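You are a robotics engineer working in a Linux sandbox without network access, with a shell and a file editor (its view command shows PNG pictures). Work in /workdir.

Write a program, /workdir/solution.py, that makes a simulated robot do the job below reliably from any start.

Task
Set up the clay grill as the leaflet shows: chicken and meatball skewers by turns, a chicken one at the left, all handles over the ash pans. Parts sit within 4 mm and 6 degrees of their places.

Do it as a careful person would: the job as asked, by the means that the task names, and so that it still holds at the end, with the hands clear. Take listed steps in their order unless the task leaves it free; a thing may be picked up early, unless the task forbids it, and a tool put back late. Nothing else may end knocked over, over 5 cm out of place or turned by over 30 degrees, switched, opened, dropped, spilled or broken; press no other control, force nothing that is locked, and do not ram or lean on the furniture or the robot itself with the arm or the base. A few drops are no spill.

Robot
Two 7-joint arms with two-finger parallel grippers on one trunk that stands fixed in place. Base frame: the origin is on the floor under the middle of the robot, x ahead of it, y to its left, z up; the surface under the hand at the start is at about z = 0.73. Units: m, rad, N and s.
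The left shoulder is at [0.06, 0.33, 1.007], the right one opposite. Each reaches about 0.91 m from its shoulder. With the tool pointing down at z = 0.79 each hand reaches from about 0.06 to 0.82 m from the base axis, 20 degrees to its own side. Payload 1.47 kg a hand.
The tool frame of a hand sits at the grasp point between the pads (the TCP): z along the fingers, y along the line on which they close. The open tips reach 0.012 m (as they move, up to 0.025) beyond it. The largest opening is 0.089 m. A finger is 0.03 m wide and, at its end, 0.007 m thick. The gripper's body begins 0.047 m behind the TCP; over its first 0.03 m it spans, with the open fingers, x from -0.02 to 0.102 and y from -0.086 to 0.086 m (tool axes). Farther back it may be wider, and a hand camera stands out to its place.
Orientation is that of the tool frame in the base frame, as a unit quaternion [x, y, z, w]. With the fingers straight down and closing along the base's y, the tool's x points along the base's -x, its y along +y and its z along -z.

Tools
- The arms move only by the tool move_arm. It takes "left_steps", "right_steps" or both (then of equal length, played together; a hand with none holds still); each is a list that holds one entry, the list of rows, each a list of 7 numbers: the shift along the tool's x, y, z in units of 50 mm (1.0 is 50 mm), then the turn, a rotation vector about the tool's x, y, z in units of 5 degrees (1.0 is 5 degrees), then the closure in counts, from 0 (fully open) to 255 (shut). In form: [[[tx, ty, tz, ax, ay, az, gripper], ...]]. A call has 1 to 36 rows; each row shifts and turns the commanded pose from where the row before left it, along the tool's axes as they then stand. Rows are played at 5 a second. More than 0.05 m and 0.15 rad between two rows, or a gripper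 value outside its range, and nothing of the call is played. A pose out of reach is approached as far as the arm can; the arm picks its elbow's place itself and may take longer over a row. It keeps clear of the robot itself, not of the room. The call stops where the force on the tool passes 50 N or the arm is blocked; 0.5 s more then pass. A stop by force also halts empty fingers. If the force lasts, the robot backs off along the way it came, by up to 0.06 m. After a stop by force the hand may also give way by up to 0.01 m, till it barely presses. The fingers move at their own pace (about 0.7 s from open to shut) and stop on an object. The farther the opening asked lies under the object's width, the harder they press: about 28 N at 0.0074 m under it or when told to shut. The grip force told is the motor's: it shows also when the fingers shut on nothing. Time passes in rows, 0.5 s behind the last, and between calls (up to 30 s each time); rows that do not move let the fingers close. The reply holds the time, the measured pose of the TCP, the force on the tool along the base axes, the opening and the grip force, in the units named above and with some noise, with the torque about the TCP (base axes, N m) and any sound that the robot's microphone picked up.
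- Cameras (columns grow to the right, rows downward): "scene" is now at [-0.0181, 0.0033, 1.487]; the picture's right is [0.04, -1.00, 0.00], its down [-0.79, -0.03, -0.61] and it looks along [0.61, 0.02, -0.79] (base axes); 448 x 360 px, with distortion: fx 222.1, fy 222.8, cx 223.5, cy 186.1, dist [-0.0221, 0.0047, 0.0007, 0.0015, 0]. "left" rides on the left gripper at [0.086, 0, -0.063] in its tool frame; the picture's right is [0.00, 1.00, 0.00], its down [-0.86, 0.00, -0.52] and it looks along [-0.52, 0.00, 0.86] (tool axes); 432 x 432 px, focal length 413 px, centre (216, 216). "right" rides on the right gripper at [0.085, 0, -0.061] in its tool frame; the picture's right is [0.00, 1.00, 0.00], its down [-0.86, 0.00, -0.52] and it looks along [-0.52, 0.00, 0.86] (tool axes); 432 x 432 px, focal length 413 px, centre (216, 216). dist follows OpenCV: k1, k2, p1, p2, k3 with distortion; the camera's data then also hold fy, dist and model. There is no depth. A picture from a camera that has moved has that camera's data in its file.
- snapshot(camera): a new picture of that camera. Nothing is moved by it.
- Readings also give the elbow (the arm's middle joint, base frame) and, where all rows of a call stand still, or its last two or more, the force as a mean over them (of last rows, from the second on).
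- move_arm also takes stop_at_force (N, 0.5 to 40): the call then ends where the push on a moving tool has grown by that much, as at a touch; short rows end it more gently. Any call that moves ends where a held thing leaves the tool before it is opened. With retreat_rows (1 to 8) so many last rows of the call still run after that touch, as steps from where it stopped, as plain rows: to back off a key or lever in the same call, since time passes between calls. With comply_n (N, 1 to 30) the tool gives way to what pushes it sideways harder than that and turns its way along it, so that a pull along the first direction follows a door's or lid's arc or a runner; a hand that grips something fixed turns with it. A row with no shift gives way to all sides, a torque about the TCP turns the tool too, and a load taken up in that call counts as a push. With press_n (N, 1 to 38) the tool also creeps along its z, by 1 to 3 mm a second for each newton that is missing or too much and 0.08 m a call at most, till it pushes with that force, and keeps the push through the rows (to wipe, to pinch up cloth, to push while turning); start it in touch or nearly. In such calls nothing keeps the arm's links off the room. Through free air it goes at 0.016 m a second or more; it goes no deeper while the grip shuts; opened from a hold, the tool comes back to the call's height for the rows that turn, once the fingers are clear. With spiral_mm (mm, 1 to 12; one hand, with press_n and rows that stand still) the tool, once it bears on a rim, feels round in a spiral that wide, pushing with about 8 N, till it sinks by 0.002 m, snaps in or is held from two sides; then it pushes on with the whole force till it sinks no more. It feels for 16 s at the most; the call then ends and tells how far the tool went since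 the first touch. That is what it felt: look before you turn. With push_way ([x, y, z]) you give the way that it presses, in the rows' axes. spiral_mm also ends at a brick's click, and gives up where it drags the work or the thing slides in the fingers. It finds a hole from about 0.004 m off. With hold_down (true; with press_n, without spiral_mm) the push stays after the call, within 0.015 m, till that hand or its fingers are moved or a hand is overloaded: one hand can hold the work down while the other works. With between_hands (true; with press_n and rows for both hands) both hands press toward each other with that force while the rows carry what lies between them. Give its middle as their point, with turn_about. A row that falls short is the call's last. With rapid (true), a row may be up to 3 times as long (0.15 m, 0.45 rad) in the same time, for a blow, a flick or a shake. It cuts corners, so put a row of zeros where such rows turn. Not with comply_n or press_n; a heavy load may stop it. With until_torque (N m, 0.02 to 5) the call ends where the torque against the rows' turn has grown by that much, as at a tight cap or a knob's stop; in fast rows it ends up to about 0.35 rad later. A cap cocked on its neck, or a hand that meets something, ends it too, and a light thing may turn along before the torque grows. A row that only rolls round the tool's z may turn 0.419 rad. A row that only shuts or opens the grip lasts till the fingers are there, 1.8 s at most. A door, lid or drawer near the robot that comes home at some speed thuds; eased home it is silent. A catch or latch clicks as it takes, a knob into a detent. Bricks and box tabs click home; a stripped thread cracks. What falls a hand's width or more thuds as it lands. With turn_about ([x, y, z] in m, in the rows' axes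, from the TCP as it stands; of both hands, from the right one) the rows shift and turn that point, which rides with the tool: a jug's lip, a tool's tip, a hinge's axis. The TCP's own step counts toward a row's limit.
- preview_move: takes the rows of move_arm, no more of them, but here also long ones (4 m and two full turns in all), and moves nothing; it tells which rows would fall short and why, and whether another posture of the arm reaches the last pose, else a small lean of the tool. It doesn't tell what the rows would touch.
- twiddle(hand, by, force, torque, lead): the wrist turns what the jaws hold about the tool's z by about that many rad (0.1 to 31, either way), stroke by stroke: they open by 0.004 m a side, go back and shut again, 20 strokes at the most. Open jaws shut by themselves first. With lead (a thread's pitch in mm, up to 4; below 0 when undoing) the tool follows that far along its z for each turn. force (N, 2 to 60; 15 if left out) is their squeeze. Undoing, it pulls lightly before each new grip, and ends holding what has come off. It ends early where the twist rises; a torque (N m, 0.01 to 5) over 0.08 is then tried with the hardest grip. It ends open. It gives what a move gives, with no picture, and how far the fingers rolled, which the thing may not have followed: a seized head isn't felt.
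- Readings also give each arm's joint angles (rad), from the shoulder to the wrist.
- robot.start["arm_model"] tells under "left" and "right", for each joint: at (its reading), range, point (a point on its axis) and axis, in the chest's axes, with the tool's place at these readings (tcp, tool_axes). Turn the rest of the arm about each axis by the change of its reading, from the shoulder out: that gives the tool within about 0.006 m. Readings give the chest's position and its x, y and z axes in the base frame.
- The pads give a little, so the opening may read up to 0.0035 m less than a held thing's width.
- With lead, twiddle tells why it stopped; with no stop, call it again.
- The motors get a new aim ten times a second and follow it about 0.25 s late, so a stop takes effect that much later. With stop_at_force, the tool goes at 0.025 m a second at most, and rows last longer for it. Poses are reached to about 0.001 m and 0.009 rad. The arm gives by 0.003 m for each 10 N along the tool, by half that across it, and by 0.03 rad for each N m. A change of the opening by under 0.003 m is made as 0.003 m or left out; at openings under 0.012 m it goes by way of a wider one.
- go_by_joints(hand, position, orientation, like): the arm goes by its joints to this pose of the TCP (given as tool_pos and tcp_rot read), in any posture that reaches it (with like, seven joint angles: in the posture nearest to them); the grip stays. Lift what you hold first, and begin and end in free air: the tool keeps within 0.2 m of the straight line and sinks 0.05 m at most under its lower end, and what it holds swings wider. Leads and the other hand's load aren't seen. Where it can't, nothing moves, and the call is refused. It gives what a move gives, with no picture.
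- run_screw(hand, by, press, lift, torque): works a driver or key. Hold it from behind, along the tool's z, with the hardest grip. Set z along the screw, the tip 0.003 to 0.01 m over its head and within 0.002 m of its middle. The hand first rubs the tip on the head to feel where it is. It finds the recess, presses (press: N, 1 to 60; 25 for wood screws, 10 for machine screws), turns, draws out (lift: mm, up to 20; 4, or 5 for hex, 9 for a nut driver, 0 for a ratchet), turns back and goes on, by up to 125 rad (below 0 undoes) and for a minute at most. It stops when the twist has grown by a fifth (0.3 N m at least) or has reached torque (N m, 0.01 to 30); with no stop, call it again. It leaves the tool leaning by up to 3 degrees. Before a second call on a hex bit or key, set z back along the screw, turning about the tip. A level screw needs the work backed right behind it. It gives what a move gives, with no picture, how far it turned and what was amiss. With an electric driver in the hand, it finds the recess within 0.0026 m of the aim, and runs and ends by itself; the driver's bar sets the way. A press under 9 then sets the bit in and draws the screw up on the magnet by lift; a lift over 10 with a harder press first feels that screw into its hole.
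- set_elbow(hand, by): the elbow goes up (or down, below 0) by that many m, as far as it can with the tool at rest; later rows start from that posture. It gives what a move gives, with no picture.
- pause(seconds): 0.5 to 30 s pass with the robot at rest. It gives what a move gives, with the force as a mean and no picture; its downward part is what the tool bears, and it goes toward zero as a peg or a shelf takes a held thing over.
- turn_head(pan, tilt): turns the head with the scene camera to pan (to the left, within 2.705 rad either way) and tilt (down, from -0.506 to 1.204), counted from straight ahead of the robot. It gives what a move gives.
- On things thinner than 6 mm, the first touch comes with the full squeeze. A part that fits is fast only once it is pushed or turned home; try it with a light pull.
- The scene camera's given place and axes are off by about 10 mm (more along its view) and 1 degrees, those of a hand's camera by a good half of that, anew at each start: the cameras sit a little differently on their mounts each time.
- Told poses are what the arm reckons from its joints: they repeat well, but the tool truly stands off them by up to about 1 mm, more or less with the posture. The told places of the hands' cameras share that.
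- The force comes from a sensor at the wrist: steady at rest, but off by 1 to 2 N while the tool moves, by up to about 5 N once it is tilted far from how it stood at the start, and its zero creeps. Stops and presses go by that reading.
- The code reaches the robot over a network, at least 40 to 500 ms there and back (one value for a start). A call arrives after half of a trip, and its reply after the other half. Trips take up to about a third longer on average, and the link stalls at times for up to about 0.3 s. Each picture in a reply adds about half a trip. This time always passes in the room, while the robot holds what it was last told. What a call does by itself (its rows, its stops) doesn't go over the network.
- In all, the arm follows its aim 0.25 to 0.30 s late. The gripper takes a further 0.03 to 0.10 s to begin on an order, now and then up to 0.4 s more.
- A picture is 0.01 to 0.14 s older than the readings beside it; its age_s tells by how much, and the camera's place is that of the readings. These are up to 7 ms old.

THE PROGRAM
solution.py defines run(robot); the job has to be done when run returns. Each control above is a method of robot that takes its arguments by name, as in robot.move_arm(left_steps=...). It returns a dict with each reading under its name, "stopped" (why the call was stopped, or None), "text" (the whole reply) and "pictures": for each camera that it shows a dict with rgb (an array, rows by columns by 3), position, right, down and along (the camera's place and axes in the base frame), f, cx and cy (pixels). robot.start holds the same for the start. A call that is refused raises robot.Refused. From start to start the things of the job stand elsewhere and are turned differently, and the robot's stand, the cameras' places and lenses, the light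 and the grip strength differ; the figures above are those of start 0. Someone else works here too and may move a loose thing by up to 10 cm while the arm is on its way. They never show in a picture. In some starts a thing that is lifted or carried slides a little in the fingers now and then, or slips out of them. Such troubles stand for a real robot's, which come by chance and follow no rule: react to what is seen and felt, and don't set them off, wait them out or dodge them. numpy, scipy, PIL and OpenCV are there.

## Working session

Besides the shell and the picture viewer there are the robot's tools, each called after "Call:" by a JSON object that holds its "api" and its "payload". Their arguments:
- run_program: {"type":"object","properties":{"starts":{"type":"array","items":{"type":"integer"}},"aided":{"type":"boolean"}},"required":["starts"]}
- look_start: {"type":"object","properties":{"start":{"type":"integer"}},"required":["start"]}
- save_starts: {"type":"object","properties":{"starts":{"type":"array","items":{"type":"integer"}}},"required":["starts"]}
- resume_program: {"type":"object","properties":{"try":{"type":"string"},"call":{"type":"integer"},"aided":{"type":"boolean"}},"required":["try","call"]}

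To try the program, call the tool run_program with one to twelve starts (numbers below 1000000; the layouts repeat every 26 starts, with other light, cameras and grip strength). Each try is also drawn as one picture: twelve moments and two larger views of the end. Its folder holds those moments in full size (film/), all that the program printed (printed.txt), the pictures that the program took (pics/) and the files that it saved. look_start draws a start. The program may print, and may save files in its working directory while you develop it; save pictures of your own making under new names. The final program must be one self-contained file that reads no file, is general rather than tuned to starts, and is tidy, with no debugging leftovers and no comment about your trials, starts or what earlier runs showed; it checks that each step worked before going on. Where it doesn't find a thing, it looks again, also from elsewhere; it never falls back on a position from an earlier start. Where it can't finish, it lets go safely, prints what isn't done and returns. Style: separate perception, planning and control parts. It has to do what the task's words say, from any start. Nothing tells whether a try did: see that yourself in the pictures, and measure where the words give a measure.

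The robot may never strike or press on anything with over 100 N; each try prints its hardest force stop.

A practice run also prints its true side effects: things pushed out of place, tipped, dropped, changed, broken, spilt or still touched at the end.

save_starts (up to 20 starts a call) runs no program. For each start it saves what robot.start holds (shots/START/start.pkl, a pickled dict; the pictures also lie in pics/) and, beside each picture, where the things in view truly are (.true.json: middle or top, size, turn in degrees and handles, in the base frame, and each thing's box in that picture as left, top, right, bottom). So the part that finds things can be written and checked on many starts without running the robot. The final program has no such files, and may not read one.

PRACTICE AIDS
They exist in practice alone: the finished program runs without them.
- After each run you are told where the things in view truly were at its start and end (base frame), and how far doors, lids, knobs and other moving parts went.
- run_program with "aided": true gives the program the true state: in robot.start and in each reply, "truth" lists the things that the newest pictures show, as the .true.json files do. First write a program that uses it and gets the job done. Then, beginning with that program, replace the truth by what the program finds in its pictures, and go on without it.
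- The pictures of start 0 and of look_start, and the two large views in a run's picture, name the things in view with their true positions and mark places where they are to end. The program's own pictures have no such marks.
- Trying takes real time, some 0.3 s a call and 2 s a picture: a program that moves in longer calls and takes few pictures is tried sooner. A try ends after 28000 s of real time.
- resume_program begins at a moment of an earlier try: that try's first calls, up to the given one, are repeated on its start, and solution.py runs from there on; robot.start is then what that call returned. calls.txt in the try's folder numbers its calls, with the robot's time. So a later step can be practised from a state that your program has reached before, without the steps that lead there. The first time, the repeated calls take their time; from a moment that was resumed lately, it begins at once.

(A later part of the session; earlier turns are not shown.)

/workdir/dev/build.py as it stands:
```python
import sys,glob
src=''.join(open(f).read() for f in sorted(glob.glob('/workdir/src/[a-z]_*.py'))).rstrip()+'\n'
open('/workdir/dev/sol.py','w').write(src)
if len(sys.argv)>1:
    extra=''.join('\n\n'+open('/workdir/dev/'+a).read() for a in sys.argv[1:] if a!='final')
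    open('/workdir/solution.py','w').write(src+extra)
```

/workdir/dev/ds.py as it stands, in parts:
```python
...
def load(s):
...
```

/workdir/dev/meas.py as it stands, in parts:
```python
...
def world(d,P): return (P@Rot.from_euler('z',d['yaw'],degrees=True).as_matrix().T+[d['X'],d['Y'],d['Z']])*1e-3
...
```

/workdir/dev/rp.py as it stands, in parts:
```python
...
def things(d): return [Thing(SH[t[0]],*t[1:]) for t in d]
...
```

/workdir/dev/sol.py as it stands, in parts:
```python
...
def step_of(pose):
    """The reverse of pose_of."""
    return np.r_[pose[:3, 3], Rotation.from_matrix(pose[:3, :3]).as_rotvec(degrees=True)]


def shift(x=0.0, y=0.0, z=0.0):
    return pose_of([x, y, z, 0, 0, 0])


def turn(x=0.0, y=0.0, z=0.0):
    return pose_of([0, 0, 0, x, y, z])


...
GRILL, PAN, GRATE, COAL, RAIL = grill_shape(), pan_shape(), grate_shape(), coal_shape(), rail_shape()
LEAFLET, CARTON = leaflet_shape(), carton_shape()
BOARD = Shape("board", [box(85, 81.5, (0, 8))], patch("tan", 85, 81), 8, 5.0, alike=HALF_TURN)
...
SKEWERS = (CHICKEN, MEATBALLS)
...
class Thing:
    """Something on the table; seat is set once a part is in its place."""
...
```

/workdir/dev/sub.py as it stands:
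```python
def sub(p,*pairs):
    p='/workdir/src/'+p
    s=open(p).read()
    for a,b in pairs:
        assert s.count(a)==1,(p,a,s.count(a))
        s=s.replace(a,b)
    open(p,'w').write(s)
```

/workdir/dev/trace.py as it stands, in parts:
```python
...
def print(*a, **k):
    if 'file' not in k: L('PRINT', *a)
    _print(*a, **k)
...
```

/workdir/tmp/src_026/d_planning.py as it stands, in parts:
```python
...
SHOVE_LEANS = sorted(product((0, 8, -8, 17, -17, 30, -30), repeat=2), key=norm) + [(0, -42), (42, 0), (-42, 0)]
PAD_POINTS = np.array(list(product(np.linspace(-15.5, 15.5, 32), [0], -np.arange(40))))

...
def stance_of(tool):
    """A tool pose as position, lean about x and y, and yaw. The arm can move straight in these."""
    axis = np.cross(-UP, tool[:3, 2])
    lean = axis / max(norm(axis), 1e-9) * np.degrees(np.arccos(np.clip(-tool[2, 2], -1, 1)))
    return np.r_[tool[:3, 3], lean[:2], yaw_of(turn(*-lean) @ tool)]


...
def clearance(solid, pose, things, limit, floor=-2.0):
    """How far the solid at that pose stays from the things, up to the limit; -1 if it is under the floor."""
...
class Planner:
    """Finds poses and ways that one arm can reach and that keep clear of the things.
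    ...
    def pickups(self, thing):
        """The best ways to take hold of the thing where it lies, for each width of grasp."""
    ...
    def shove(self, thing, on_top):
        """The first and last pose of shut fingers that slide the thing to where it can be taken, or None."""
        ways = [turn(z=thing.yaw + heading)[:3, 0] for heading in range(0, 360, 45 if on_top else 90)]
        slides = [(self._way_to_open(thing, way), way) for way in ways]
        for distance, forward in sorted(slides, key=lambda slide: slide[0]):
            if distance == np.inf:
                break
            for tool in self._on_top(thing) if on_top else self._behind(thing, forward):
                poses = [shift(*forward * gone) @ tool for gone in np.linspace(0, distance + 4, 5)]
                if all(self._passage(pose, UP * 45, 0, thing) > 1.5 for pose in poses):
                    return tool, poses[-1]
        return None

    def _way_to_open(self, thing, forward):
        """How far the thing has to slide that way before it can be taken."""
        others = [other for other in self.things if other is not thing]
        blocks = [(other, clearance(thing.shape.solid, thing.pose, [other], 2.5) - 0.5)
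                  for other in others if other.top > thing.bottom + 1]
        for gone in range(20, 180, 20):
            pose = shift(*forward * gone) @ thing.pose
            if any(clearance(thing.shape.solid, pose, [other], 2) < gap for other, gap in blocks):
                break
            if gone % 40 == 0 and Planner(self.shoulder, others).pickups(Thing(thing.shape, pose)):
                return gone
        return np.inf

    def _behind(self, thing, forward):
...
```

```bash
cd /workdir/dev; cp -r ../src ../tmp/src_026b; cat > /tmp/e.py <<'E'
from sub import sub
sub('d_planning.py',
('''        slides = [(self._way_to_open(thing, way), way) for way in ways]
        for distance, forward in sorted(slides, key=lambda slide: slide[0]):
            if distance == np.inf:
                break
            for tool in''','''        slides = [(risk, distance, way) for way in ways for risk, distance in self._slides(thing, way)]
        for _, distance, forward in sorted(slides, key=lambda slide: slide[:2]):
            for tool in'''),
('''    def _way_to_open(self, thing, forward):
        """How far the thing has to slide that way before it can be taken."""
        others = [other for other in self.things if other is not thing]
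''','''    def _slides(self, thing, forward):
        """Slides that way after which the thing can be taken: the risk that it turns out of grasp, and the length."""
        others = [other for other in self.things if other is not thing]
        planner, least_risk = Planner(self.shoulder, others), len(SLIDE_TURNS)
'''),
('''            if any(clearance(thing.shape.solid, pose, [other], 2) < gap for other, gap in blocks):
                break
            if gone % 40 == 0 and Planner(self.shoulder, others).pickups(Thing(thing.shape, pose)):
                return gone
        return np.inf
''','''            if not least_risk or any(clearance(thing.shape.solid, pose, [other], 2) < gap for other, gap in blocks):
                return
            if gone % 40 == 0:
                middle = thing.middle + forward * gone
                turned = [shift(*middle) @ turn(z=angle) @ shift(*-middle) @ pose for angle in SLIDE_TURNS]
                risk = sum(not planner.pickups(Thing(thing.shape, end)) for end in turned)
                if risk < least_risk:
                    least_risk = risk
                    yield risk, gone
'''),
('''PAD_POINTS =''','''SLIDE_TURNS = (0, 20, -20)
PAD_POINTS ='''))
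E
cat sub.py; PYTHONPATH=. python3 /tmp/e.py; python3 build.py; cat > t42.py <<'E'
from rp import *
import sys
cases=[('026_start65',(768.4,-81.3,-20)),('026_start76',(765,-56,11.5)),('026_start76',(763.8,-80,-20.3)),('026_start76',(772.1,-41.9,-10.8)),('026_start69',(788.5,18.4,6)),('026_start69',(786.2,-9.5,-21.6)),('026_start69',(789.7,12.8,4.7))]
for run,(x,y,a) in cases:
    W=things([(n,p) for n,p in pickle.load(open(f'/workdir/runs/{run}/world.pkl','rb'))])
    c=Thing(COAL,shift(x,y,730)@turn(z=a))
    W=[c]+[t for t in W if t.shape in (GRILL,LEAFLET,BOARD,CARTON) or t.shape in SKEWERS or t.shape is RAIL]
    print(run,step_of(c.pose))
    for top,sg in product((False,True),(-1,1)):
        pl=Planner(np.array([60,330*sg,1007.]),W)
        t=time.time()
        ways = [turn(z=c.yaw + h)[:3, 0] for h in range(0, 360, 45 if top else 90)]
        r=pl.shove(c,top); dt=time.time()-t
        print('  ',top,sg,f'{dt:.0f}s',r and (stance_of(r[0]),(r[1]-r[0])[:2,3]),[(w[:2].round(1).tolist(),list(pl._slides(c,w))) for w in ways if list(pl._slides(c,w))] if r else '')
        if r: break
E
python3 t42.py
```

```text
def sub(p,*pairs):
    p='/workdir/src/'+p
    s=open(p).read()
    for a,b in pairs:
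        assert s.count(a)==1,(p,a,s.count(a))
        s=s.replace(a,b)
    open(p,'w').write(s)
026_start65 [768.4 -81.3 730.    0.    0.  -20. ]
   False -1 4s (array([790.5 , -61.38, 777.74,  30.  ,  -8.  ,  70.  ]), array([-15.05, -41.35])) [([-0.3, -0.9], [(0, 40)])]
026_start76 [765.  -56.  730.    0.    0.   11.5]
   False -1 7s (array([761.94, -31.5 , 777.79,  42.  ,  -0.  , 101.5 ]), array([  8.77, -43.12])) [([1.0, 0.2], [(0, 40)]), ([0.2, -1.0], [(0, 40)])]
026_start76 [763.8 -80.  730.    0.    0.  -20.3]
   False -1 5s (array([ 754.36, -121.82,  759.1 ,   42.  ,    0.  ,  -20.3 ]), array([15.27, 41.27])) [([0.9, -0.3], [(0, 40)]), ([0.3, 0.9], [(0, 40)]), ([-0.3, -0.9], [(0, 40)])]
026_start76 [772.1 -41.9 730.    0.    0.  -10.8]
   False -1 7s (array([776.24, -83.92, 758.06,  30.  ,  -8.  , -10.8 ]), array([ 8.24, 43.22])) [([0.2, 1.0], [(2, 40)]), ([-0.2, -1.0], [(0, 40)])]
026_start69 [788.5  18.4 730.    0.    0.    6. ]
   False -1 4s (array([790.51,  45.55, 778.11,  30.  , -17.  ,  96.  ]), array([  4.6 , -43.76])) [([0.1, -1.0], [(0, 40)])]
026_start69 [786.2  -9.5 730.    0.    0.  -21.6]
   False -1 6s (array([790.32, -49.77, 777.9 ,  30.  , -17.  ,  68.4 ]), array([16.2 , 40.91])) [([0.4, 0.9], [(1, 40)]), ([-0.4, -0.9], [(2, 40), (0, 80)])]
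026_start69 [789.7  12.8 730.    0.    0.    4.7]
   False -1 4s (array([792.66,  38.88, 776.88,  30.  , -17.  ,   4.7 ]), array([  3.61, -43.85])) [([0.1, -1.0], [(0, 40)])]
```

```bash
cd /workdir/dev; python3 build.py trace.py; awk 'length>120' ../src/*.py; sed -n '/def shove/,/def _behind/p' ../src/d_planning.py
```

```text
    def shove(self, thing, on_top):
        """The first and last pose of shut fingers that slide the thing to where it can be taken, or None."""
        ways = [turn(z=thing.yaw + heading)[:3, 0] for heading in range(0, 360, 45 if on_top else 90)]
        slides = [(risk, distance, way) for way in ways for risk, distance in self._slides(thing, way)]
        for _, distance, forward in sorted(slides, key=lambda slide: slide[:2]):
            for tool in self._on_top(thing) if on_top else self._behind(thing, forward):
                poses = [shift(*forward * gone) @ tool for gone in np.linspace(0, distance + 4, 5)]
                if all(self._passage(pose, UP * 45, 0, thing) > 1.5 for pose in poses):
                    return tool, poses[-1]
        return None

    def _slides(self, thing, forward):
        """Slides that way after which the thing can be taken: the risk that it turns out of grasp, and the length."""
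        others = [other for other in self.things if other is not thing]
        planner, least_risk = Planner(self.shoulder, others), len(SLIDE_TURNS)
        blocks = [(other, clearance(thing.shape.solid, thing.pose, [other], 2.5) - 0.5)
                  for other in others if other.top > thing.bottom + 1]
        for gone in range(20, 180, 20):
            pose = shift(*forward * gone) @ thing.pose
            if not least_risk or any(clearance(thing.shape.solid, pose, [other], 2) < gap for other, gap in blocks):
                return
            if gone % 40 == 0:
                middle = thing.middle + forward * gone
                turned = [shift(*middle) @ turn(z=angle) @ shift(*-middle) @ pose for angle in SLIDE_TURNS]
                risk = sum(not planner.pickups(Thing(thing.shape, end)) for end in turned)
                if risk < least_risk:
                    least_risk = risk
                    yield risk, gone

    def _behind(self, thing, forward):
```

Call:
{"api": "run_program", "payload": {"starts": [69,76,91,102]}}

```text
start 69: the program ran to its end; ended at 807 s after 457 calls; force stops 0; side effects: none; picture: runs/027_start69/film.png
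truly, at the start (base frame, m): clay grill middle [0.632, 0.034, 0.787], turned -94.0 degrees; ash pan middle [0.648, 0.483, 0.742], turned -78.0 degrees; fire grate middle [0.867, 0.479, 0.74], turned -99.0 degrees; charcoal stick middle [0.775, 0.229, 0.744], turned -90.0 degrees; charcoal stick middle [0.857, 0.28, 0.744], turned -109.0 degrees; charcoal stick middle [0.772, 0.291, 0.744], turned -114.0 degrees; skewer rail middle [0.407, 0.149, 0.741], turned -76.0 degrees; ash pan middle [0.493, -0.399, 0.742], turned -110.0 degrees; fire grate middle [0.761, -0.404, 0.74], turned -110.0 degrees; charcoal stick middle [0.769, -0.058, 0.744], turned -104.0 degrees; charcoal stick middle [0.766, -0.178, 0.744], turned -78.0 degrees; charcoal stick middle [0.793, -0.263, 0.744], turned -96.0 degrees; skewer rail middle [0.459, -0.143, 0.741], turned -80.0 degrees; chicken skewer middle [0.599, 0.358, 0.748], turned -87.0 degrees; meatball skewer middle [0.622, -0.177, 0.748], turned -91.0 degrees; chicken skewer middle [0.602, 0.304, 0.748], turned -87.0 degrees
truly, at the end (base frame, m): clay grill middle [0.632, 0.034, 0.787], turned -94.0 degrees; ash pan middle [0.611, 0.102, 0.777], turned -94.0 degrees; fire grate middle [0.637, 0.1, 0.8], turned -94.0 degrees; charcoal stick middle [0.634, 0.061, 0.811], turned -94.0 degrees; charcoal stick middle [0.638, 0.141, 0.811], turned 86.0 degrees; charcoal stick middle [0.637, 0.1, 0.811], turned 86.0 degrees; skewer rail middle [0.585, 0.037, 0.846], turned -94.0 degrees; ash pan middle [0.601, -0.032, 0.777], turned -94.0 degrees; fire grate middle [0.628, -0.033, 0.8], turned -94.0 degrees; charcoal stick middle [0.63, 0.007, 0.811], turned 86.0 degrees; charcoal stick middle [0.625, -0.073, 0.811], turned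 86.0 degrees; charcoal stick middle [0.627, -0.034, 0.811], turned 86.0 degrees; skewer rail middle [0.678, 0.03, 0.846], turned -94.0 degrees; chicken skewer middle [0.624, 0.144, 0.85], turned -94.0 degrees; meatball skewer middle [0.61, -0.075, 0.85], turned -94.0 degrees; chicken skewer middle [0.618, 0.057, 0.85], turned -94.0 degrees
left fire grate: it is not where it was
The grill is set up.
sim 807s calls 457 views 82 wall 983s

start 76: the program ran to its end; ended at 873 s after 493 calls; force stops 0; side effects: none; picture: runs/027_start76/film.png
truly, at the start (base frame, m): clay grill middle [0.622, 0.031, 0.787], turned -88.0 degrees; ash pan middle [0.541, 0.511, 0.742], turned -103.0 degrees; fire grate middle [0.812, 0.497, 0.74], turned -97.0 degrees; charcoal stick middle [0.752, 0.199, 0.744], turned -111.0 degrees; charcoal stick middle [0.755, 0.282, 0.744], turned -83.0 degrees; charcoal stick middle [0.801, 0.36, 0.744], turned -71.0 degrees; skewer rail middle [0.382, 0.086, 0.741], turned -72.0 degrees; ash pan middle [0.61, -0.383, 0.742], turned -88.0 degrees; fire grate middle [0.786, -0.363, 0.74], turned -95.0 degrees; charcoal stick middle [0.738, -0.186, 0.744], turned -91.0 degrees; charcoal stick middle [0.769, -0.257, 0.744], turned -93.0 degrees; skewer rail middle [0.473, -0.134, 0.741], turned -87.0 degrees; chicken skewer middle [0.612, 0.382, 0.748], turned -93.0 degrees; meatball skewer middle [0.601, -0.179, 0.748], turned -92.0 degrees; chicken skewer middle [0.609, 0.328, 0.748], turned -93.0 degrees; meatball skewer middle [0.599, -0.233, 0.748], turned -92.0 degrees
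truly, at the end (base frame, m): clay grill middle [0.622, 0.031, 0.787], turned -88.0 degrees; ash pan middle [0.594, 0.096, 0.777], turned -88.0 degrees; fire grate middle [0.621, 0.097, 0.8], turned -88.0 degrees; charcoal stick middle [0.621, 0.057, 0.811], turned 92.0 degrees; charcoal stick middle [0.619, 0.137, 0.811], turned -88.0 degrees; charcoal stick middle [0.62, 0.098, 0.811], turned 92.0 degrees; skewer rail middle [0.576, 0.03, 0.846], turned -88.0 degrees; ash pan middle [0.598, -0.036, 0.777], turned -88.0 degrees; fire grate middle [0.625, -0.035, 0.8], turned -88.0 degrees; charcoal stick middle [0.624, 0.004, 0.811], turned -88.0 degrees; charcoal stick middle [0.626, -0.076, 0.811], turned -88.0 degrees; charcoal stick middle [0.624, -0.037, 0.811], turned 92.0 degrees; skewer rail middle [0.668, 0.033, 0.846], turned -88.0 degrees; chicken skewer middle [0.604, 0.14, 0.85], turned -88.0 degrees; meatball skewer middle [0.611, -0.079, 0.85], turned -88.0 degrees; chicken skewer middle [0.606, 0.052, 0.85], turned -88.0 degrees
right ash pan: it is not where it was
right ash pan: it slipped out of the fingers
charcoal stick 1: it slipped out of the fingers
charcoal stick 6: it is not where it was
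The grill is set up.
sim 873s calls 493 views 100 wall 1051s

start 91: the program ran to its end; ended at 804 s after 433 calls; force stops 0; side effects: none; picture: runs/027_start91/film.png
truly, at the start (base frame, m): clay grill middle [0.638, 0.037, 0.787], turned -90.0 degrees; ash pan middle [0.717, 0.514, 0.742], turned -99.0 degrees; fire grate middle [0.904, 0.356, 0.74], turned -101.0 degrees; charcoal stick middle [0.762, 0.214, 0.744], turned -105.0 degrees; charcoal stick middle [0.791, 0.284, 0.744], turned -80.0 degrees; charcoal stick middle [0.761, 0.397, 0.744], turned -91.0 degrees; skewer rail middle [0.397, 0.165, 0.741], turned -67.0 degrees; ash pan middle [0.584, -0.427, 0.742], turned -101.0 degrees; fire grate middle [0.765, -0.407, 0.74], turned -104.0 degrees; charcoal stick middle [0.768, -0.081, 0.744], turned -110.0 degrees; charcoal stick middle [0.755, -0.162, 0.744], turned -93.0 degrees; charcoal stick middle [0.779, -0.254, 0.744], turned -90.0 degrees; skewer rail middle [0.463, -0.148, 0.741], turned -79.0 degrees; chicken skewer middle [0.606, 0.376, 0.748], turned -85.0 degrees; meatball skewer middle [0.607, -0.171, 0.748], turned -83.0 degrees; chicken skewer middle [0.611, 0.323, 0.748], turned -85.0 degrees
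truly, at the end (base frame, m): clay grill middle [0.638, 0.037, 0.787], turned -90.0 degrees; ash pan middle [0.612, 0.103, 0.777], turned -90.0 degrees; fire grate middle [0.638, 0.104, 0.8], turned -90.0 degrees; charcoal stick middle [0.638, 0.063, 0.811], turned 90.0 degrees; charcoal stick middle [0.639, 0.144, 0.811], turned 90.0 degrees; charcoal stick middle [0.639, 0.105, 0.811], turned 90.0 degrees; skewer rail middle [0.592, 0.036, 0.846], turned -90.0 degrees; ash pan middle [0.612, -0.03, 0.777], turned -90.0 degrees; fire grate middle [0.639, -0.03, 0.8], turned -90.0 degrees; charcoal stick middle [0.638, 0.01, 0.811], turned 90.0 degrees; charcoal stick middle [0.638, -0.071, 0.811], turned -90.0 degrees; charcoal stick middle [0.638, -0.03, 0.811], turned 90.0 degrees; skewer rail middle [0.684, 0.037, 0.846], turned -90.0 degrees; chicken skewer middle [0.623, 0.147, 0.85], turned -90.0 degrees; meatball skewer middle [0.623, -0.073, 0.85], turned -90.0 degrees; chicken skewer middle [0.622, 0.059, 0.85], turned -90.0 degrees
The grill is set up.
sim 804s calls 433 views 79 wall 1012s

start 102: the program ran to its end; ended at 761 s after 434 calls; force stops 0; side effects: none; picture: runs/027_start102/film.png
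truly, at the start (base frame, m): clay grill middle [0.622, 0.031, 0.787], turned -88.0 degrees; ash pan middle [0.541, 0.511, 0.742], turned -103.0 degrees; fire grate middle [0.812, 0.497, 0.74], turned -97.0 degrees; charcoal stick middle [0.752, 0.199, 0.744], turned -111.0 degrees; charcoal stick middle [0.755, 0.282, 0.744], turned -83.0 degrees; skewer rail middle [0.382, 0.086, 0.741], turned -72.0 degrees; ash pan middle [0.61, -0.383, 0.742], turned -88.0 degrees; fire grate middle [0.786, -0.363, 0.74], turned -95.0 degrees; charcoal stick middle [0.738, -0.186, 0.744], turned -91.0 degrees; charcoal stick middle [0.769, -0.257, 0.744], turned -93.0 degrees; skewer rail middle [0.473, -0.134, 0.741], turned -87.0 degrees; chicken skewer middle [0.612, 0.382, 0.748], turned -93.0 degrees; meatball skewer middle [0.601, -0.179, 0.748], turned -92.0 degrees; chicken skewer middle [0.609, 0.328, 0.748], turned -93.0 degrees; meatball skewer middle [0.599, -0.233, 0.748], turned -92.0 degrees; chicken skewer middle [0.606, 0.274, 0.748], turned -93.0 degrees
truly, at the end (base frame, m): clay grill middle [0.622, 0.031, 0.787], turned -88.0 degrees; ash pan middle [0.594, 0.097, 0.777], turned -88.0 degrees; fire grate middle [0.62, 0.097, 0.8], turned -88.0 degrees; charcoal stick middle [0.621, 0.058, 0.811], turned 92.0 degrees; charcoal stick middle [0.619, 0.138, 0.811], turned -88.0 degrees; charcoal stick middle [0.62, 0.098, 0.811], turned 92.0 degrees; skewer rail middle [0.577, 0.03, 0.846], turned -88.0 degrees; ash pan middle [0.599, -0.037, 0.777], turned -88.0 degrees; fire grate middle [0.624, -0.036, 0.8], turned -89.0 degrees; charcoal stick middle [0.622, 0.004, 0.811], turned -88.0 degrees; charcoal stick middle [0.626, -0.077, 0.811], turned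 -88.0 degrees; charcoal stick middle [0.624, -0.036, 0.811], turned -88.0 degrees; skewer rail middle [0.668, 0.033, 0.846], turned -88.0 degrees; chicken skewer middle [0.604, 0.14, 0.85], turned -88.0 degrees; meatball skewer middle [0.61, -0.079, 0.85], turned -88.0 degrees; chicken skewer middle [0.607, 0.052, 0.85], turned -88.0 degrees
charcoal stick 4: it slipped out of the fingers
charcoal stick 6: it is not where it was
The grill is set up.
sim 761s calls 434 views 82 wall 937s
```

```bash
cd /workdir; for r in 027_start69 027_start76 027_start91 027_start102; do echo == $r; grep -n 'PRINT\|FOUND.*charcoal\|plan.*None' runs/$r/log.txt | cut -c1-200; done; cat dev/ends.py; head -5 dev/ends023.txt
```

```text
== 027_start69
152:[110  208.0] PRINT left fire grate: it is not where it was
659:[457  807.3] PRINT The grill is set up.
== 027_start76
98:[ 76  139.7] PRINT right ash pan: it is not where it was
116:[ 89  161.7] PRINT right ash pan: it slipped out of the fingers
243:[192  356.0] PRINT charcoal stick 1: it slipped out of the fingers
250:[198  366.7]   FOUND [('charcoal stick', array([722.5, 461.6, 730.0, 0.0, 0.0, 9.4]))] dropped ['charcoal stick']
412:[307  579.2] PRINT charcoal stick 6: it is not where it was
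419:[313  588.3]   FOUND [('charcoal stick', array([389.9, -112.2, 730.0, 0.0, 0.0, 2.4]))] dropped ['charcoal stick']
680:[493  873.0] PRINT The grill is set up.
== 027_start91
332:[233  448.1]   plan 2.2s [767.9 -81.3 730.0 0.0 0.0 -19.6] None
333:[233  448.1] PRINT shove False 6s None
334:[233  448.1] PRINT shove False 3s None
335:[233  448.1] PRINT shove True 10s (array([775.5, -84.3, 788.4, -0.0, -17.0, -19.6]), array([760.7, -125.8]))
349:[244  494.1]   FOUND [('charcoal stick', array([759.4, -105.2, 730.0, 0.0, 0.0, -20.1]))] dropped ['charcoal stick']
628:[433  804.4] PRINT The grill is set up.
== 027_start102
282:[200  371.3] PRINT charcoal stick 4: it slipped out of the fingers
289:[206  382.0]   FOUND [('charcoal stick', array([769.5, -257.2, 730.0, 0.0, 0.0, -2.8]))] dropped ['charcoal stick']
364:[255  473.8] PRINT charcoal stick 6: it is not where it was
371:[261  482.8]   FOUND [('charcoal stick', array([390.4, -123.9, 730.0, 0.0, 0.0, 3.9]))] dropped ['charcoal stick']
627:[434  761.1] PRINT The grill is set up.
import sys,numpy as np
S={'P':[(-24.5,s*67,777) for s in (1,-1)],'F':[(0,s*67,800) for s in (1,-1)],'C':[(0,s*(67+y),811) for s in (1,-1) for y in (0,40.3,-40.3)],
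'R':[(s*46,0,846) for s in (1,-1)],'K':[(-15,y,850) for y in (110,22,-66)],'M':[(-15,y,850) for y in (66,-22,-110)]}
for l in open(sys.argv[1]):
    parts=l.strip().split('|'); h=parts[0].split(); gx,gy,gyaw=float(h[2])*1e3,float(h[3])*1e3,float(h[4])
    a=np.radians(gyaw+90); R=np.array([[np.cos(a),np.sin(a)],[-np.sin(a),np.cos(a)]]); w={}; ang=0
    for p in parts[1:]:
        k,x,y,z,t=p.split(); q=np.r_[R@[float(x)*1e3-gx,float(y)*1e3-gy],float(z)*1e3]
        w[k]=max(w.get(k,0),min(np.linalg.norm(q-s) for s in S[k])); m=360 if k in 'PKM' else 180
        ang=max(ang,abs((float(t)-gyaw+m/2)%m-m/2))
    print(h[0],' '.join(f'{k}{v:.1f}' for k,v in w.items()),'turn',ang)
13 G .638 .037 -90|P .612 .103 .777 -90|F .638 .104 .8 -90|C .638 .063 .811 90|C .638 .144 .811 90|C .638 .104 .811 90|R .593 .038 .846 -90|P .612 -.03 .777 -90|F .639 -.03 .8 -90|C .638 .009 .811 90|C .638 -.071 .811 -90|C .638 -.031 .811 90|R .684 .037 .846 -90|K .625 .147 .85 -91|M .623 -.073 .85 -90|K .623 .058 .85 -90
14 G .605 .055 -88|P .576 .122 .777 -88|F .603 .122 .8 -87|C .603 .082 .811 -87|C .6 .161 .811 -88|C .602 .122 .811 92|R .559 .054 .846 -87|P .582 -.013 .777 -87|F .609 -.013 .8 -88|C .605 .028 .811 93|C .609 -.053 .811 93|C .608 -.013 .811 93|R .652 .057 .846 -88|K .584 .165 .85 -87|M .594 -.056 .85 -87|K .589 .076 .85 -88
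15 G .602 .039 -94|P .581 .107 .777 -94|F .608 .106 .8 -94|C .604 .065 .811 -94|C .61 .146 .811 86|C .607 .106 .811 86|R .555 .042 .846 -94|P .571 -.027 .777 -94|F .598 -.029 .8 -94|C .599 .012 .811 -94|C .595 -.067 .811 -94|C .597 -.028 .811 86|R .648 .036 .846 -94|K .594 .149 .85 -95|M .579 -.07 .85 -94|K .589 .062 .85 -94
16 G .632 .042 -92|P .609 .111 .777 -92|F .635 .109 .8 -92|C .633 .07 .811 88|C .636 .15 .811 88|C .635 .109 .811 88|R .586 .044 .846 -92|P .603 -.024 .777 -92|F .63 -.024 .8 -92|C .631 .016 .811 88|C .628 -.064 .811 88|C .63 -.024 .811 88|R .678 .041 .846 -92|K .62 .153 .85 -92|M .613 -.067 .85 -92|K .617 .065 .85 -92
17 G .632 .033 -94|P .61 .101 .777 -94|F .636 .1 .8 -94|C .633 .06 .811 86|C .639 .141 .811 86|C .636 .1 .811 87|R .585 .036 .846 -94|P .601 -.031 .777 -94|F .628 -.034 .8 -94|C .631 .007 .811 -94|C .624 -.074 .811 -94|C .627 -.033 .811 86|R .677 .031 .846 -94|K .625 .144 .85 -94|M .609 -.075 .85 -94|K .62 .057 .85 -94
```

```bash
cd /workdir; for r in 026_start76 027_start76 027_start102 024_start50; do echo == $r; grep 'thing charcoal' runs/$r/log.txt | cut -c14-100; done; sed -n 400,425p runs/027_start76/log.txt | cut -c1-220;  sed -n 352,375p runs/027_start102/log.txt | cut -c1-220
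```

```text
== 026_start76
  thing charcoal stick [755.7 282.3 730.0 0.0 0.0 6.4]
  thing charcoal stick [802.2 359.6 730.0 0.0 0.0 19.5]
  thing charcoal stick [739.0 -184.9 730.0 0.0 0.0 -1.2]
  thing charcoal stick [752.8 198.4 730.0 0.0 0.0 -20.7]
  thing charcoal stick [770.3 -255.1 730.0 0.0 0.0 -3.0]
  thing charcoal stick [765.0 -56.0 730.0 0.0 0.0 11.5]
== 027_start76
  thing charcoal stick [802.1 359.7 730.0 0.0 0.0 19.4]
  thing charcoal stick [755.4 282.5 730.0 0.0 0.0 6.6]
  thing charcoal stick [752.5 198.7 730.0 0.0 0.0 -20.9]
  thing charcoal stick [770.0 -255.1 730.0 0.0 0.0 -3.2]
  thing charcoal stick [738.7 -184.9 730.0 0.0 0.0 -1.1]
  thing charcoal stick [764.7 -56.1 730.0 0.0 0.0 11.5]
== 027_start102
  thing charcoal stick [738.3 -186.4 730.0 0.0 0.0 -1.3]
  thing charcoal stick [801.4 360.1 730.0 0.0 0.0 19.5]
  thing charcoal stick [755.0 282.9 730.0 0.0 0.0 6.7]
  thing charcoal stick [752.0 199.0 730.0 0.0 0.0 -20.8]
  thing charcoal stick [764.8 -58.0 730.0 0.0 0.0 11.4]
  thing charcoal stick [769.7 -256.6 730.0 0.0 0.0 -2.4]
== 024_start50
  thing charcoal stick [801.2 359.8 730.0 0.0 0.0 19.4]
  thing charcoal stick [754.9 282.7 730.0 0.0 0.0 6.7]
  thing charcoal stick [752.6 198.7 730.0 0.0 0.0 -21.0]
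  thing charcoal stick [738.6 -187.4 730.0 0.0 0.0 -1.5]
  thing charcoal stick [764.9 -59.2 730.0 0.0 0.0 11.4]
  thing charcoal stick [769.6 -258.0 730.0 0.0 0.0 -3.0]
[299  562.1]   PUT [390.0 -120.0 730.0 0.0 0.0 2.0]
[300  567.8]     mv r n=24  p=[405.0 -118.4 802.3] F=[-0.1, -0.1, -0.6] M=[0.01, -0.01, 0.01] w=28.8/27.3 
[301  569.1]     mv r n=3  p=[405.2 -119.6 788.0] F=[-0.2, -0.1, -0.5] M=[0.01, -0.05, 0.01] w=28.8/28.4 
[302  570.8]     mv r n=6 stop4 p=[405.6 -119.0 774.3] F=[-0.2, -0.1, -0.1] M=[0.03, -0.06, 0.01] w=28.8/27.9 STOP in row 6 (right hand): touch; the commanded pose now lies on the row's line, as far along as the tool got
[302  570.8]       felt TOUCH [0.3 0.5 7.2] [0.2 -0.0 0.1] F [-0.2 -0.1 -0.1]
[303  571.9]     mv r n=1  p=[405.7 -118.9 774.3] F=[-0.1, -0.4, -0.1] M=[0.06, -0.01, 0.03] w=40.8/0.1 
[304  573.5]     mv r n=5  p=[405.0 -118.6 808.7] F=[0.0, -0.2, -0.5] M=[0.02, -0.01, 0.01] w=40.8/0.0 
[304  573.5]   plan 0.4s [390.3 -119.4 736.5 0.2 -0.0 2.1] ('right', 'direct', 'cost 2.7 w 51.5 open 68', array([390.3, -117.9, 774.3, -9.7, -0.4, 92.1]), array([623.6, 7.3, 834.5, -10.0, -0.3, 92.0]))
[304  573.5]   PICK [390.3 -117.9 774.3 -9.7 -0.4 92.1]
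[305  578.1]     mv r n=17  p=[390.9 -118.1 820.2] F=[0.1, -0.3, -0.2] M=[0.04, 0.02, 0.0] w=67.7/0.0 
[307  579.2]   view 64 r [390.8 -118.3 820.1 -9.7 -0.0 92.0] aimerr [0.0 -0.1 0.1] J 0.32 0.07 0.31 2.42 -0.23 0.77 -0.81
[307  579.2]   fit charcoal stick v64 match=0.34/0.31/140 step=[-1.4 11.3 -0.0 0.0 -0.0 -0.1] at=[388.6 -108.2 736.5 0.2 -0.0 2.0]
[307  579.2] PRINT charcoal stick 6: it is not where it was
[308  583.7]     mv r n=18  p=[490.3 32.6 1041.3] F=[-0.4, -0.2, -0.5] M=[0.03, -0.09, 0.04] w=88.8/0.1 
[310  584.8]   view 65 r [490.4 32.4 1041.2 1.2 -48.1 1.8] aimerr [-0.0 0.1 -0.1] J 0.32 -0.06 0.52 2.13 -0.98 0.67 1.50
[310  584.8]   fit grill v65 match=0.80/0.62/779 step=[0.2 -0.7 -0.0 0.0 0.0 0.0] at=[622.9 31.7 729.9 0.0 0.0 2.0]
[310  584.8]   SEEK [390.3 -119.5 750.8] {'thorough': False}
[311  587.2]     mv r n=7  p=[348.9 -115.3 1054.1] F=[-0.1, 0.0, 0.0] M=[0.01, -0.03, 0.01] w=88.4/0.1 
[313  588.3]   view 66 r [349.0 -115.6 1054.2 0.6 -31.0 0.3] aimerr [0.0 -0.1 -0.0] J 0.59 -0.75 0.20 2.58 -0.28 0.91 0.89
[313  588.3]   FOUND [('charcoal stick', array([389.9, -112.2, 730.0, 0.0, 0.0, 2.4]))] dropped ['charcoal stick']
[313  588.3]   plan 0.5s [389.9 -112.2 730.0 0.0 0.0 2.4] ('right', 'direct', 'cost 2.7 w 51.5 open 68', array([389.8, -110.5, 767.8, -10.0, -0.4, 92.4]), array([623.8, 6.7, 834.5, -10.0, -0.4, 92.0]))
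[313  588.3]   PICK [389.8 -110.5 767.8 -10.0 -0.4 92.4]
[314  593.8]     mv r n=18  p=[390.1 -111.5 813.1] F=[0.2, -0.2, 0.0] M=[0.04, 0.02, 0.0] w=67.7/0.0 
[316  594.9]   view 67 r [390.0 -111.5 813.3 -10.2 -0.2 91.9] aimerr [0.0 -0.1 0.1] J 0.75 0.09 -0.10 2.41 -0.20 0.75 -0.81
[316  594.9]   fit charcoal stick v67 match=0.81/0.78/140 step=[-0.3 -1.3 0.0 0.0 0.0 -0.1] at=[389.7 -113.5 730.0 0.0 0.0 2.2]
[317  596.0]     mv r n=1  p=[389.6 -111.7 799.1] F=[0.1, -0.2, 0.0] M=[0.03, 0.01, 0.01] w=67.7/0.1 
[247  456.8]   PUT [390.0 -120.0 730.0 0.0 0.0 2.0]
[248  462.4]     mv r n=24  p=[403.9 -119.1 800.3] F=[0.6, -0.3, -0.2] M=[0.04, 0.09, 0.01] w=30.0/22.5 
[249  463.7]     mv r n=3  p=[403.6 -119.4 786.5] F=[0.5, -0.4, -0.1] M=[0.05, 0.08, 0.02] w=30.0/22.0 
[250  465.5]     mv r n=6 stop4 p=[404.6 -118.9 772.2] F=[0.3, -0.3, 0.0] M=[0.04, 0.06, 0.01] w=30.0/22.0 STOP in row 6 (right hand): touch; the commanded pose now lies on the row's line, as far along as the tool got
[250  465.5]       felt TOUCH [0.3 0.6 5.3] [0.2 -0.1 0.1] F [0.3 -0.3 0.0]
[251  466.6]     mv r n=1  p=[404.5 -119.0 772.1] F=[0.3, -0.4, 0.1] M=[0.04, 0.07, 0.01] w=38.9/0.0 
[252  468.2]     mv r n=5  p=[404.5 -119.3 806.1] F=[0.4, -0.4, 0.1] M=[0.05, 0.06, 0.0] w=38.9/0.1 
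[252  468.2]   plan 0.5s [390.3 -119.3 734.5 0.2 -0.1 2.1] ('right', 'direct', 'cost 2.6 w 51.5 open 68', array([390.2, -117.7, 772.4, -9.7, -0.5, 92.1]), array([623.0, 6.1, 834.5, -10.0, -0.3, 92.0]))
[252  468.2]   PICK [390.2 -117.7 772.4 -9.7 -0.5 92.1]
[253  472.7]     mv r n=17  p=[390.6 -117.3 817.9] F=[0.5, -0.1, 0.0] M=[0.01, 0.08, -0.02] w=67.7/0.2 
[255  473.8]   view 49 r [390.6 -117.4 817.8 -10.1 -0.2 91.9] aimerr [0.0 0.0 0.0] J 0.94 0.07 -0.31 2.42 -0.18 0.76 -0.84
[255  473.8]   fit charcoal stick v49 match=0.39/0.36/142 step=[1.1 0.1 -0.0 -0.0 0.0 1.8] at=[391.4 -119.2 734.5 0.2 -0.1 3.9]
[255  473.8] PRINT charcoal stick 6: it is not where it was
[256  478.4]     mv r n=18  p=[478.6 34.9 1045.1] F=[0.4, -0.5, -0.1] M=[0.06, 0.03, 0.07] w=88.8/0.1 
[258  479.4]   view 50 r [478.5 34.8 1045.0 1.6 -48.0 1.9] aimerr [-0.1 -0.1 0.0] J 0.93 -0.08 -0.05 2.15 -1.02 0.72 1.52
[258  479.4]   fit grill v50 match=0.94/0.92/774 step=[0.5 -0.1 -0.0 0.0 0.0 -0.0] at=[622.7 31.1 729.8 0.0 0.0 2.0]
[258  479.4]   SEEK [390.3 -119.3 748.8] {'thorough': False}
[259  481.7]     mv r n=7  p=[337.7 -109.5 1060.0] F=[0.6, -0.5, 0.0] M=[0.07, 0.07, 0.05] w=88.8/0.1 
[261  482.8]   view 51 r [337.7 -109.5 1060.0 0.3 -31.0 -0.0] aimerr [0.0 -0.0 -0.0] J 1.11 -0.74 -0.15 2.53 -0.62 1.10 1.20
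[261  482.8]   FOUND [('charcoal stick', array([390.4, -123.9, 730.0, 0.0, 0.0, 3.9]))] dropped ['charcoal stick']
[261  482.8]   plan 0.4s [390.4 -123.9 730.0 0.0 0.0 3.9] ('right', 'direct', 'cost 2.9 w 51.5 open 68', array([390.4, -123.9, 768.5, 0.0, -0.0, 93.9]), array([623.6, 4.4, 835.1, 0.0, -0.0, 92.0]))
[261  482.8]   PICK [390.4 -123.9 768.5 0.0 -0.0 93.9]
[262  488.2]     mv r n=18  p=[391.3 -125.2 813.5] F=[0.8, -0.5, -0.1] M=[0.06, 0.13, 0.0] w=67.7/0.1 
[264  489.3]   view 52 r [390.9 -125.2 813.4 -0.4 -0.1 93.8] aimerr [-0.0 -0.1 -0.0] J 1.76 0.04 -1.20 2.53 0.04 0.60 -1.11
```

```bash
cd /workdir; cp -r src tmp/src_027; cp tmp/src_026b/*.py src/; diff -r src tmp/src_026 && echo same_as_026; cd dev; python3 build.py; python3 build.py final; cd ..; cp solution.py tmp/final_028.py; python3 -m pyflakes solution.py 2>&1 | head; grep -n 'open(\|pickle\|truth\|import ' solution.py; wc -l solution.py
```

```text
same_as_026
python3.13: No module named pyflakes
7:from dataclasses import dataclass, replace
8:from functools import cached_property, lru_cache
9:from itertools import chain, combinations, islice, product
11:import cv2
12:import numpy as np
13:from scipy.optimize import least_squares
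14:from scipy.spatial import ConvexHull
15:from scipy.spatial.transform import Rotation
1000:        slides = [(self._way_to_open(thing, way), way) for way in ways]
1010:    def _way_to_open(self, thing, forward):
1767 solution.py
```

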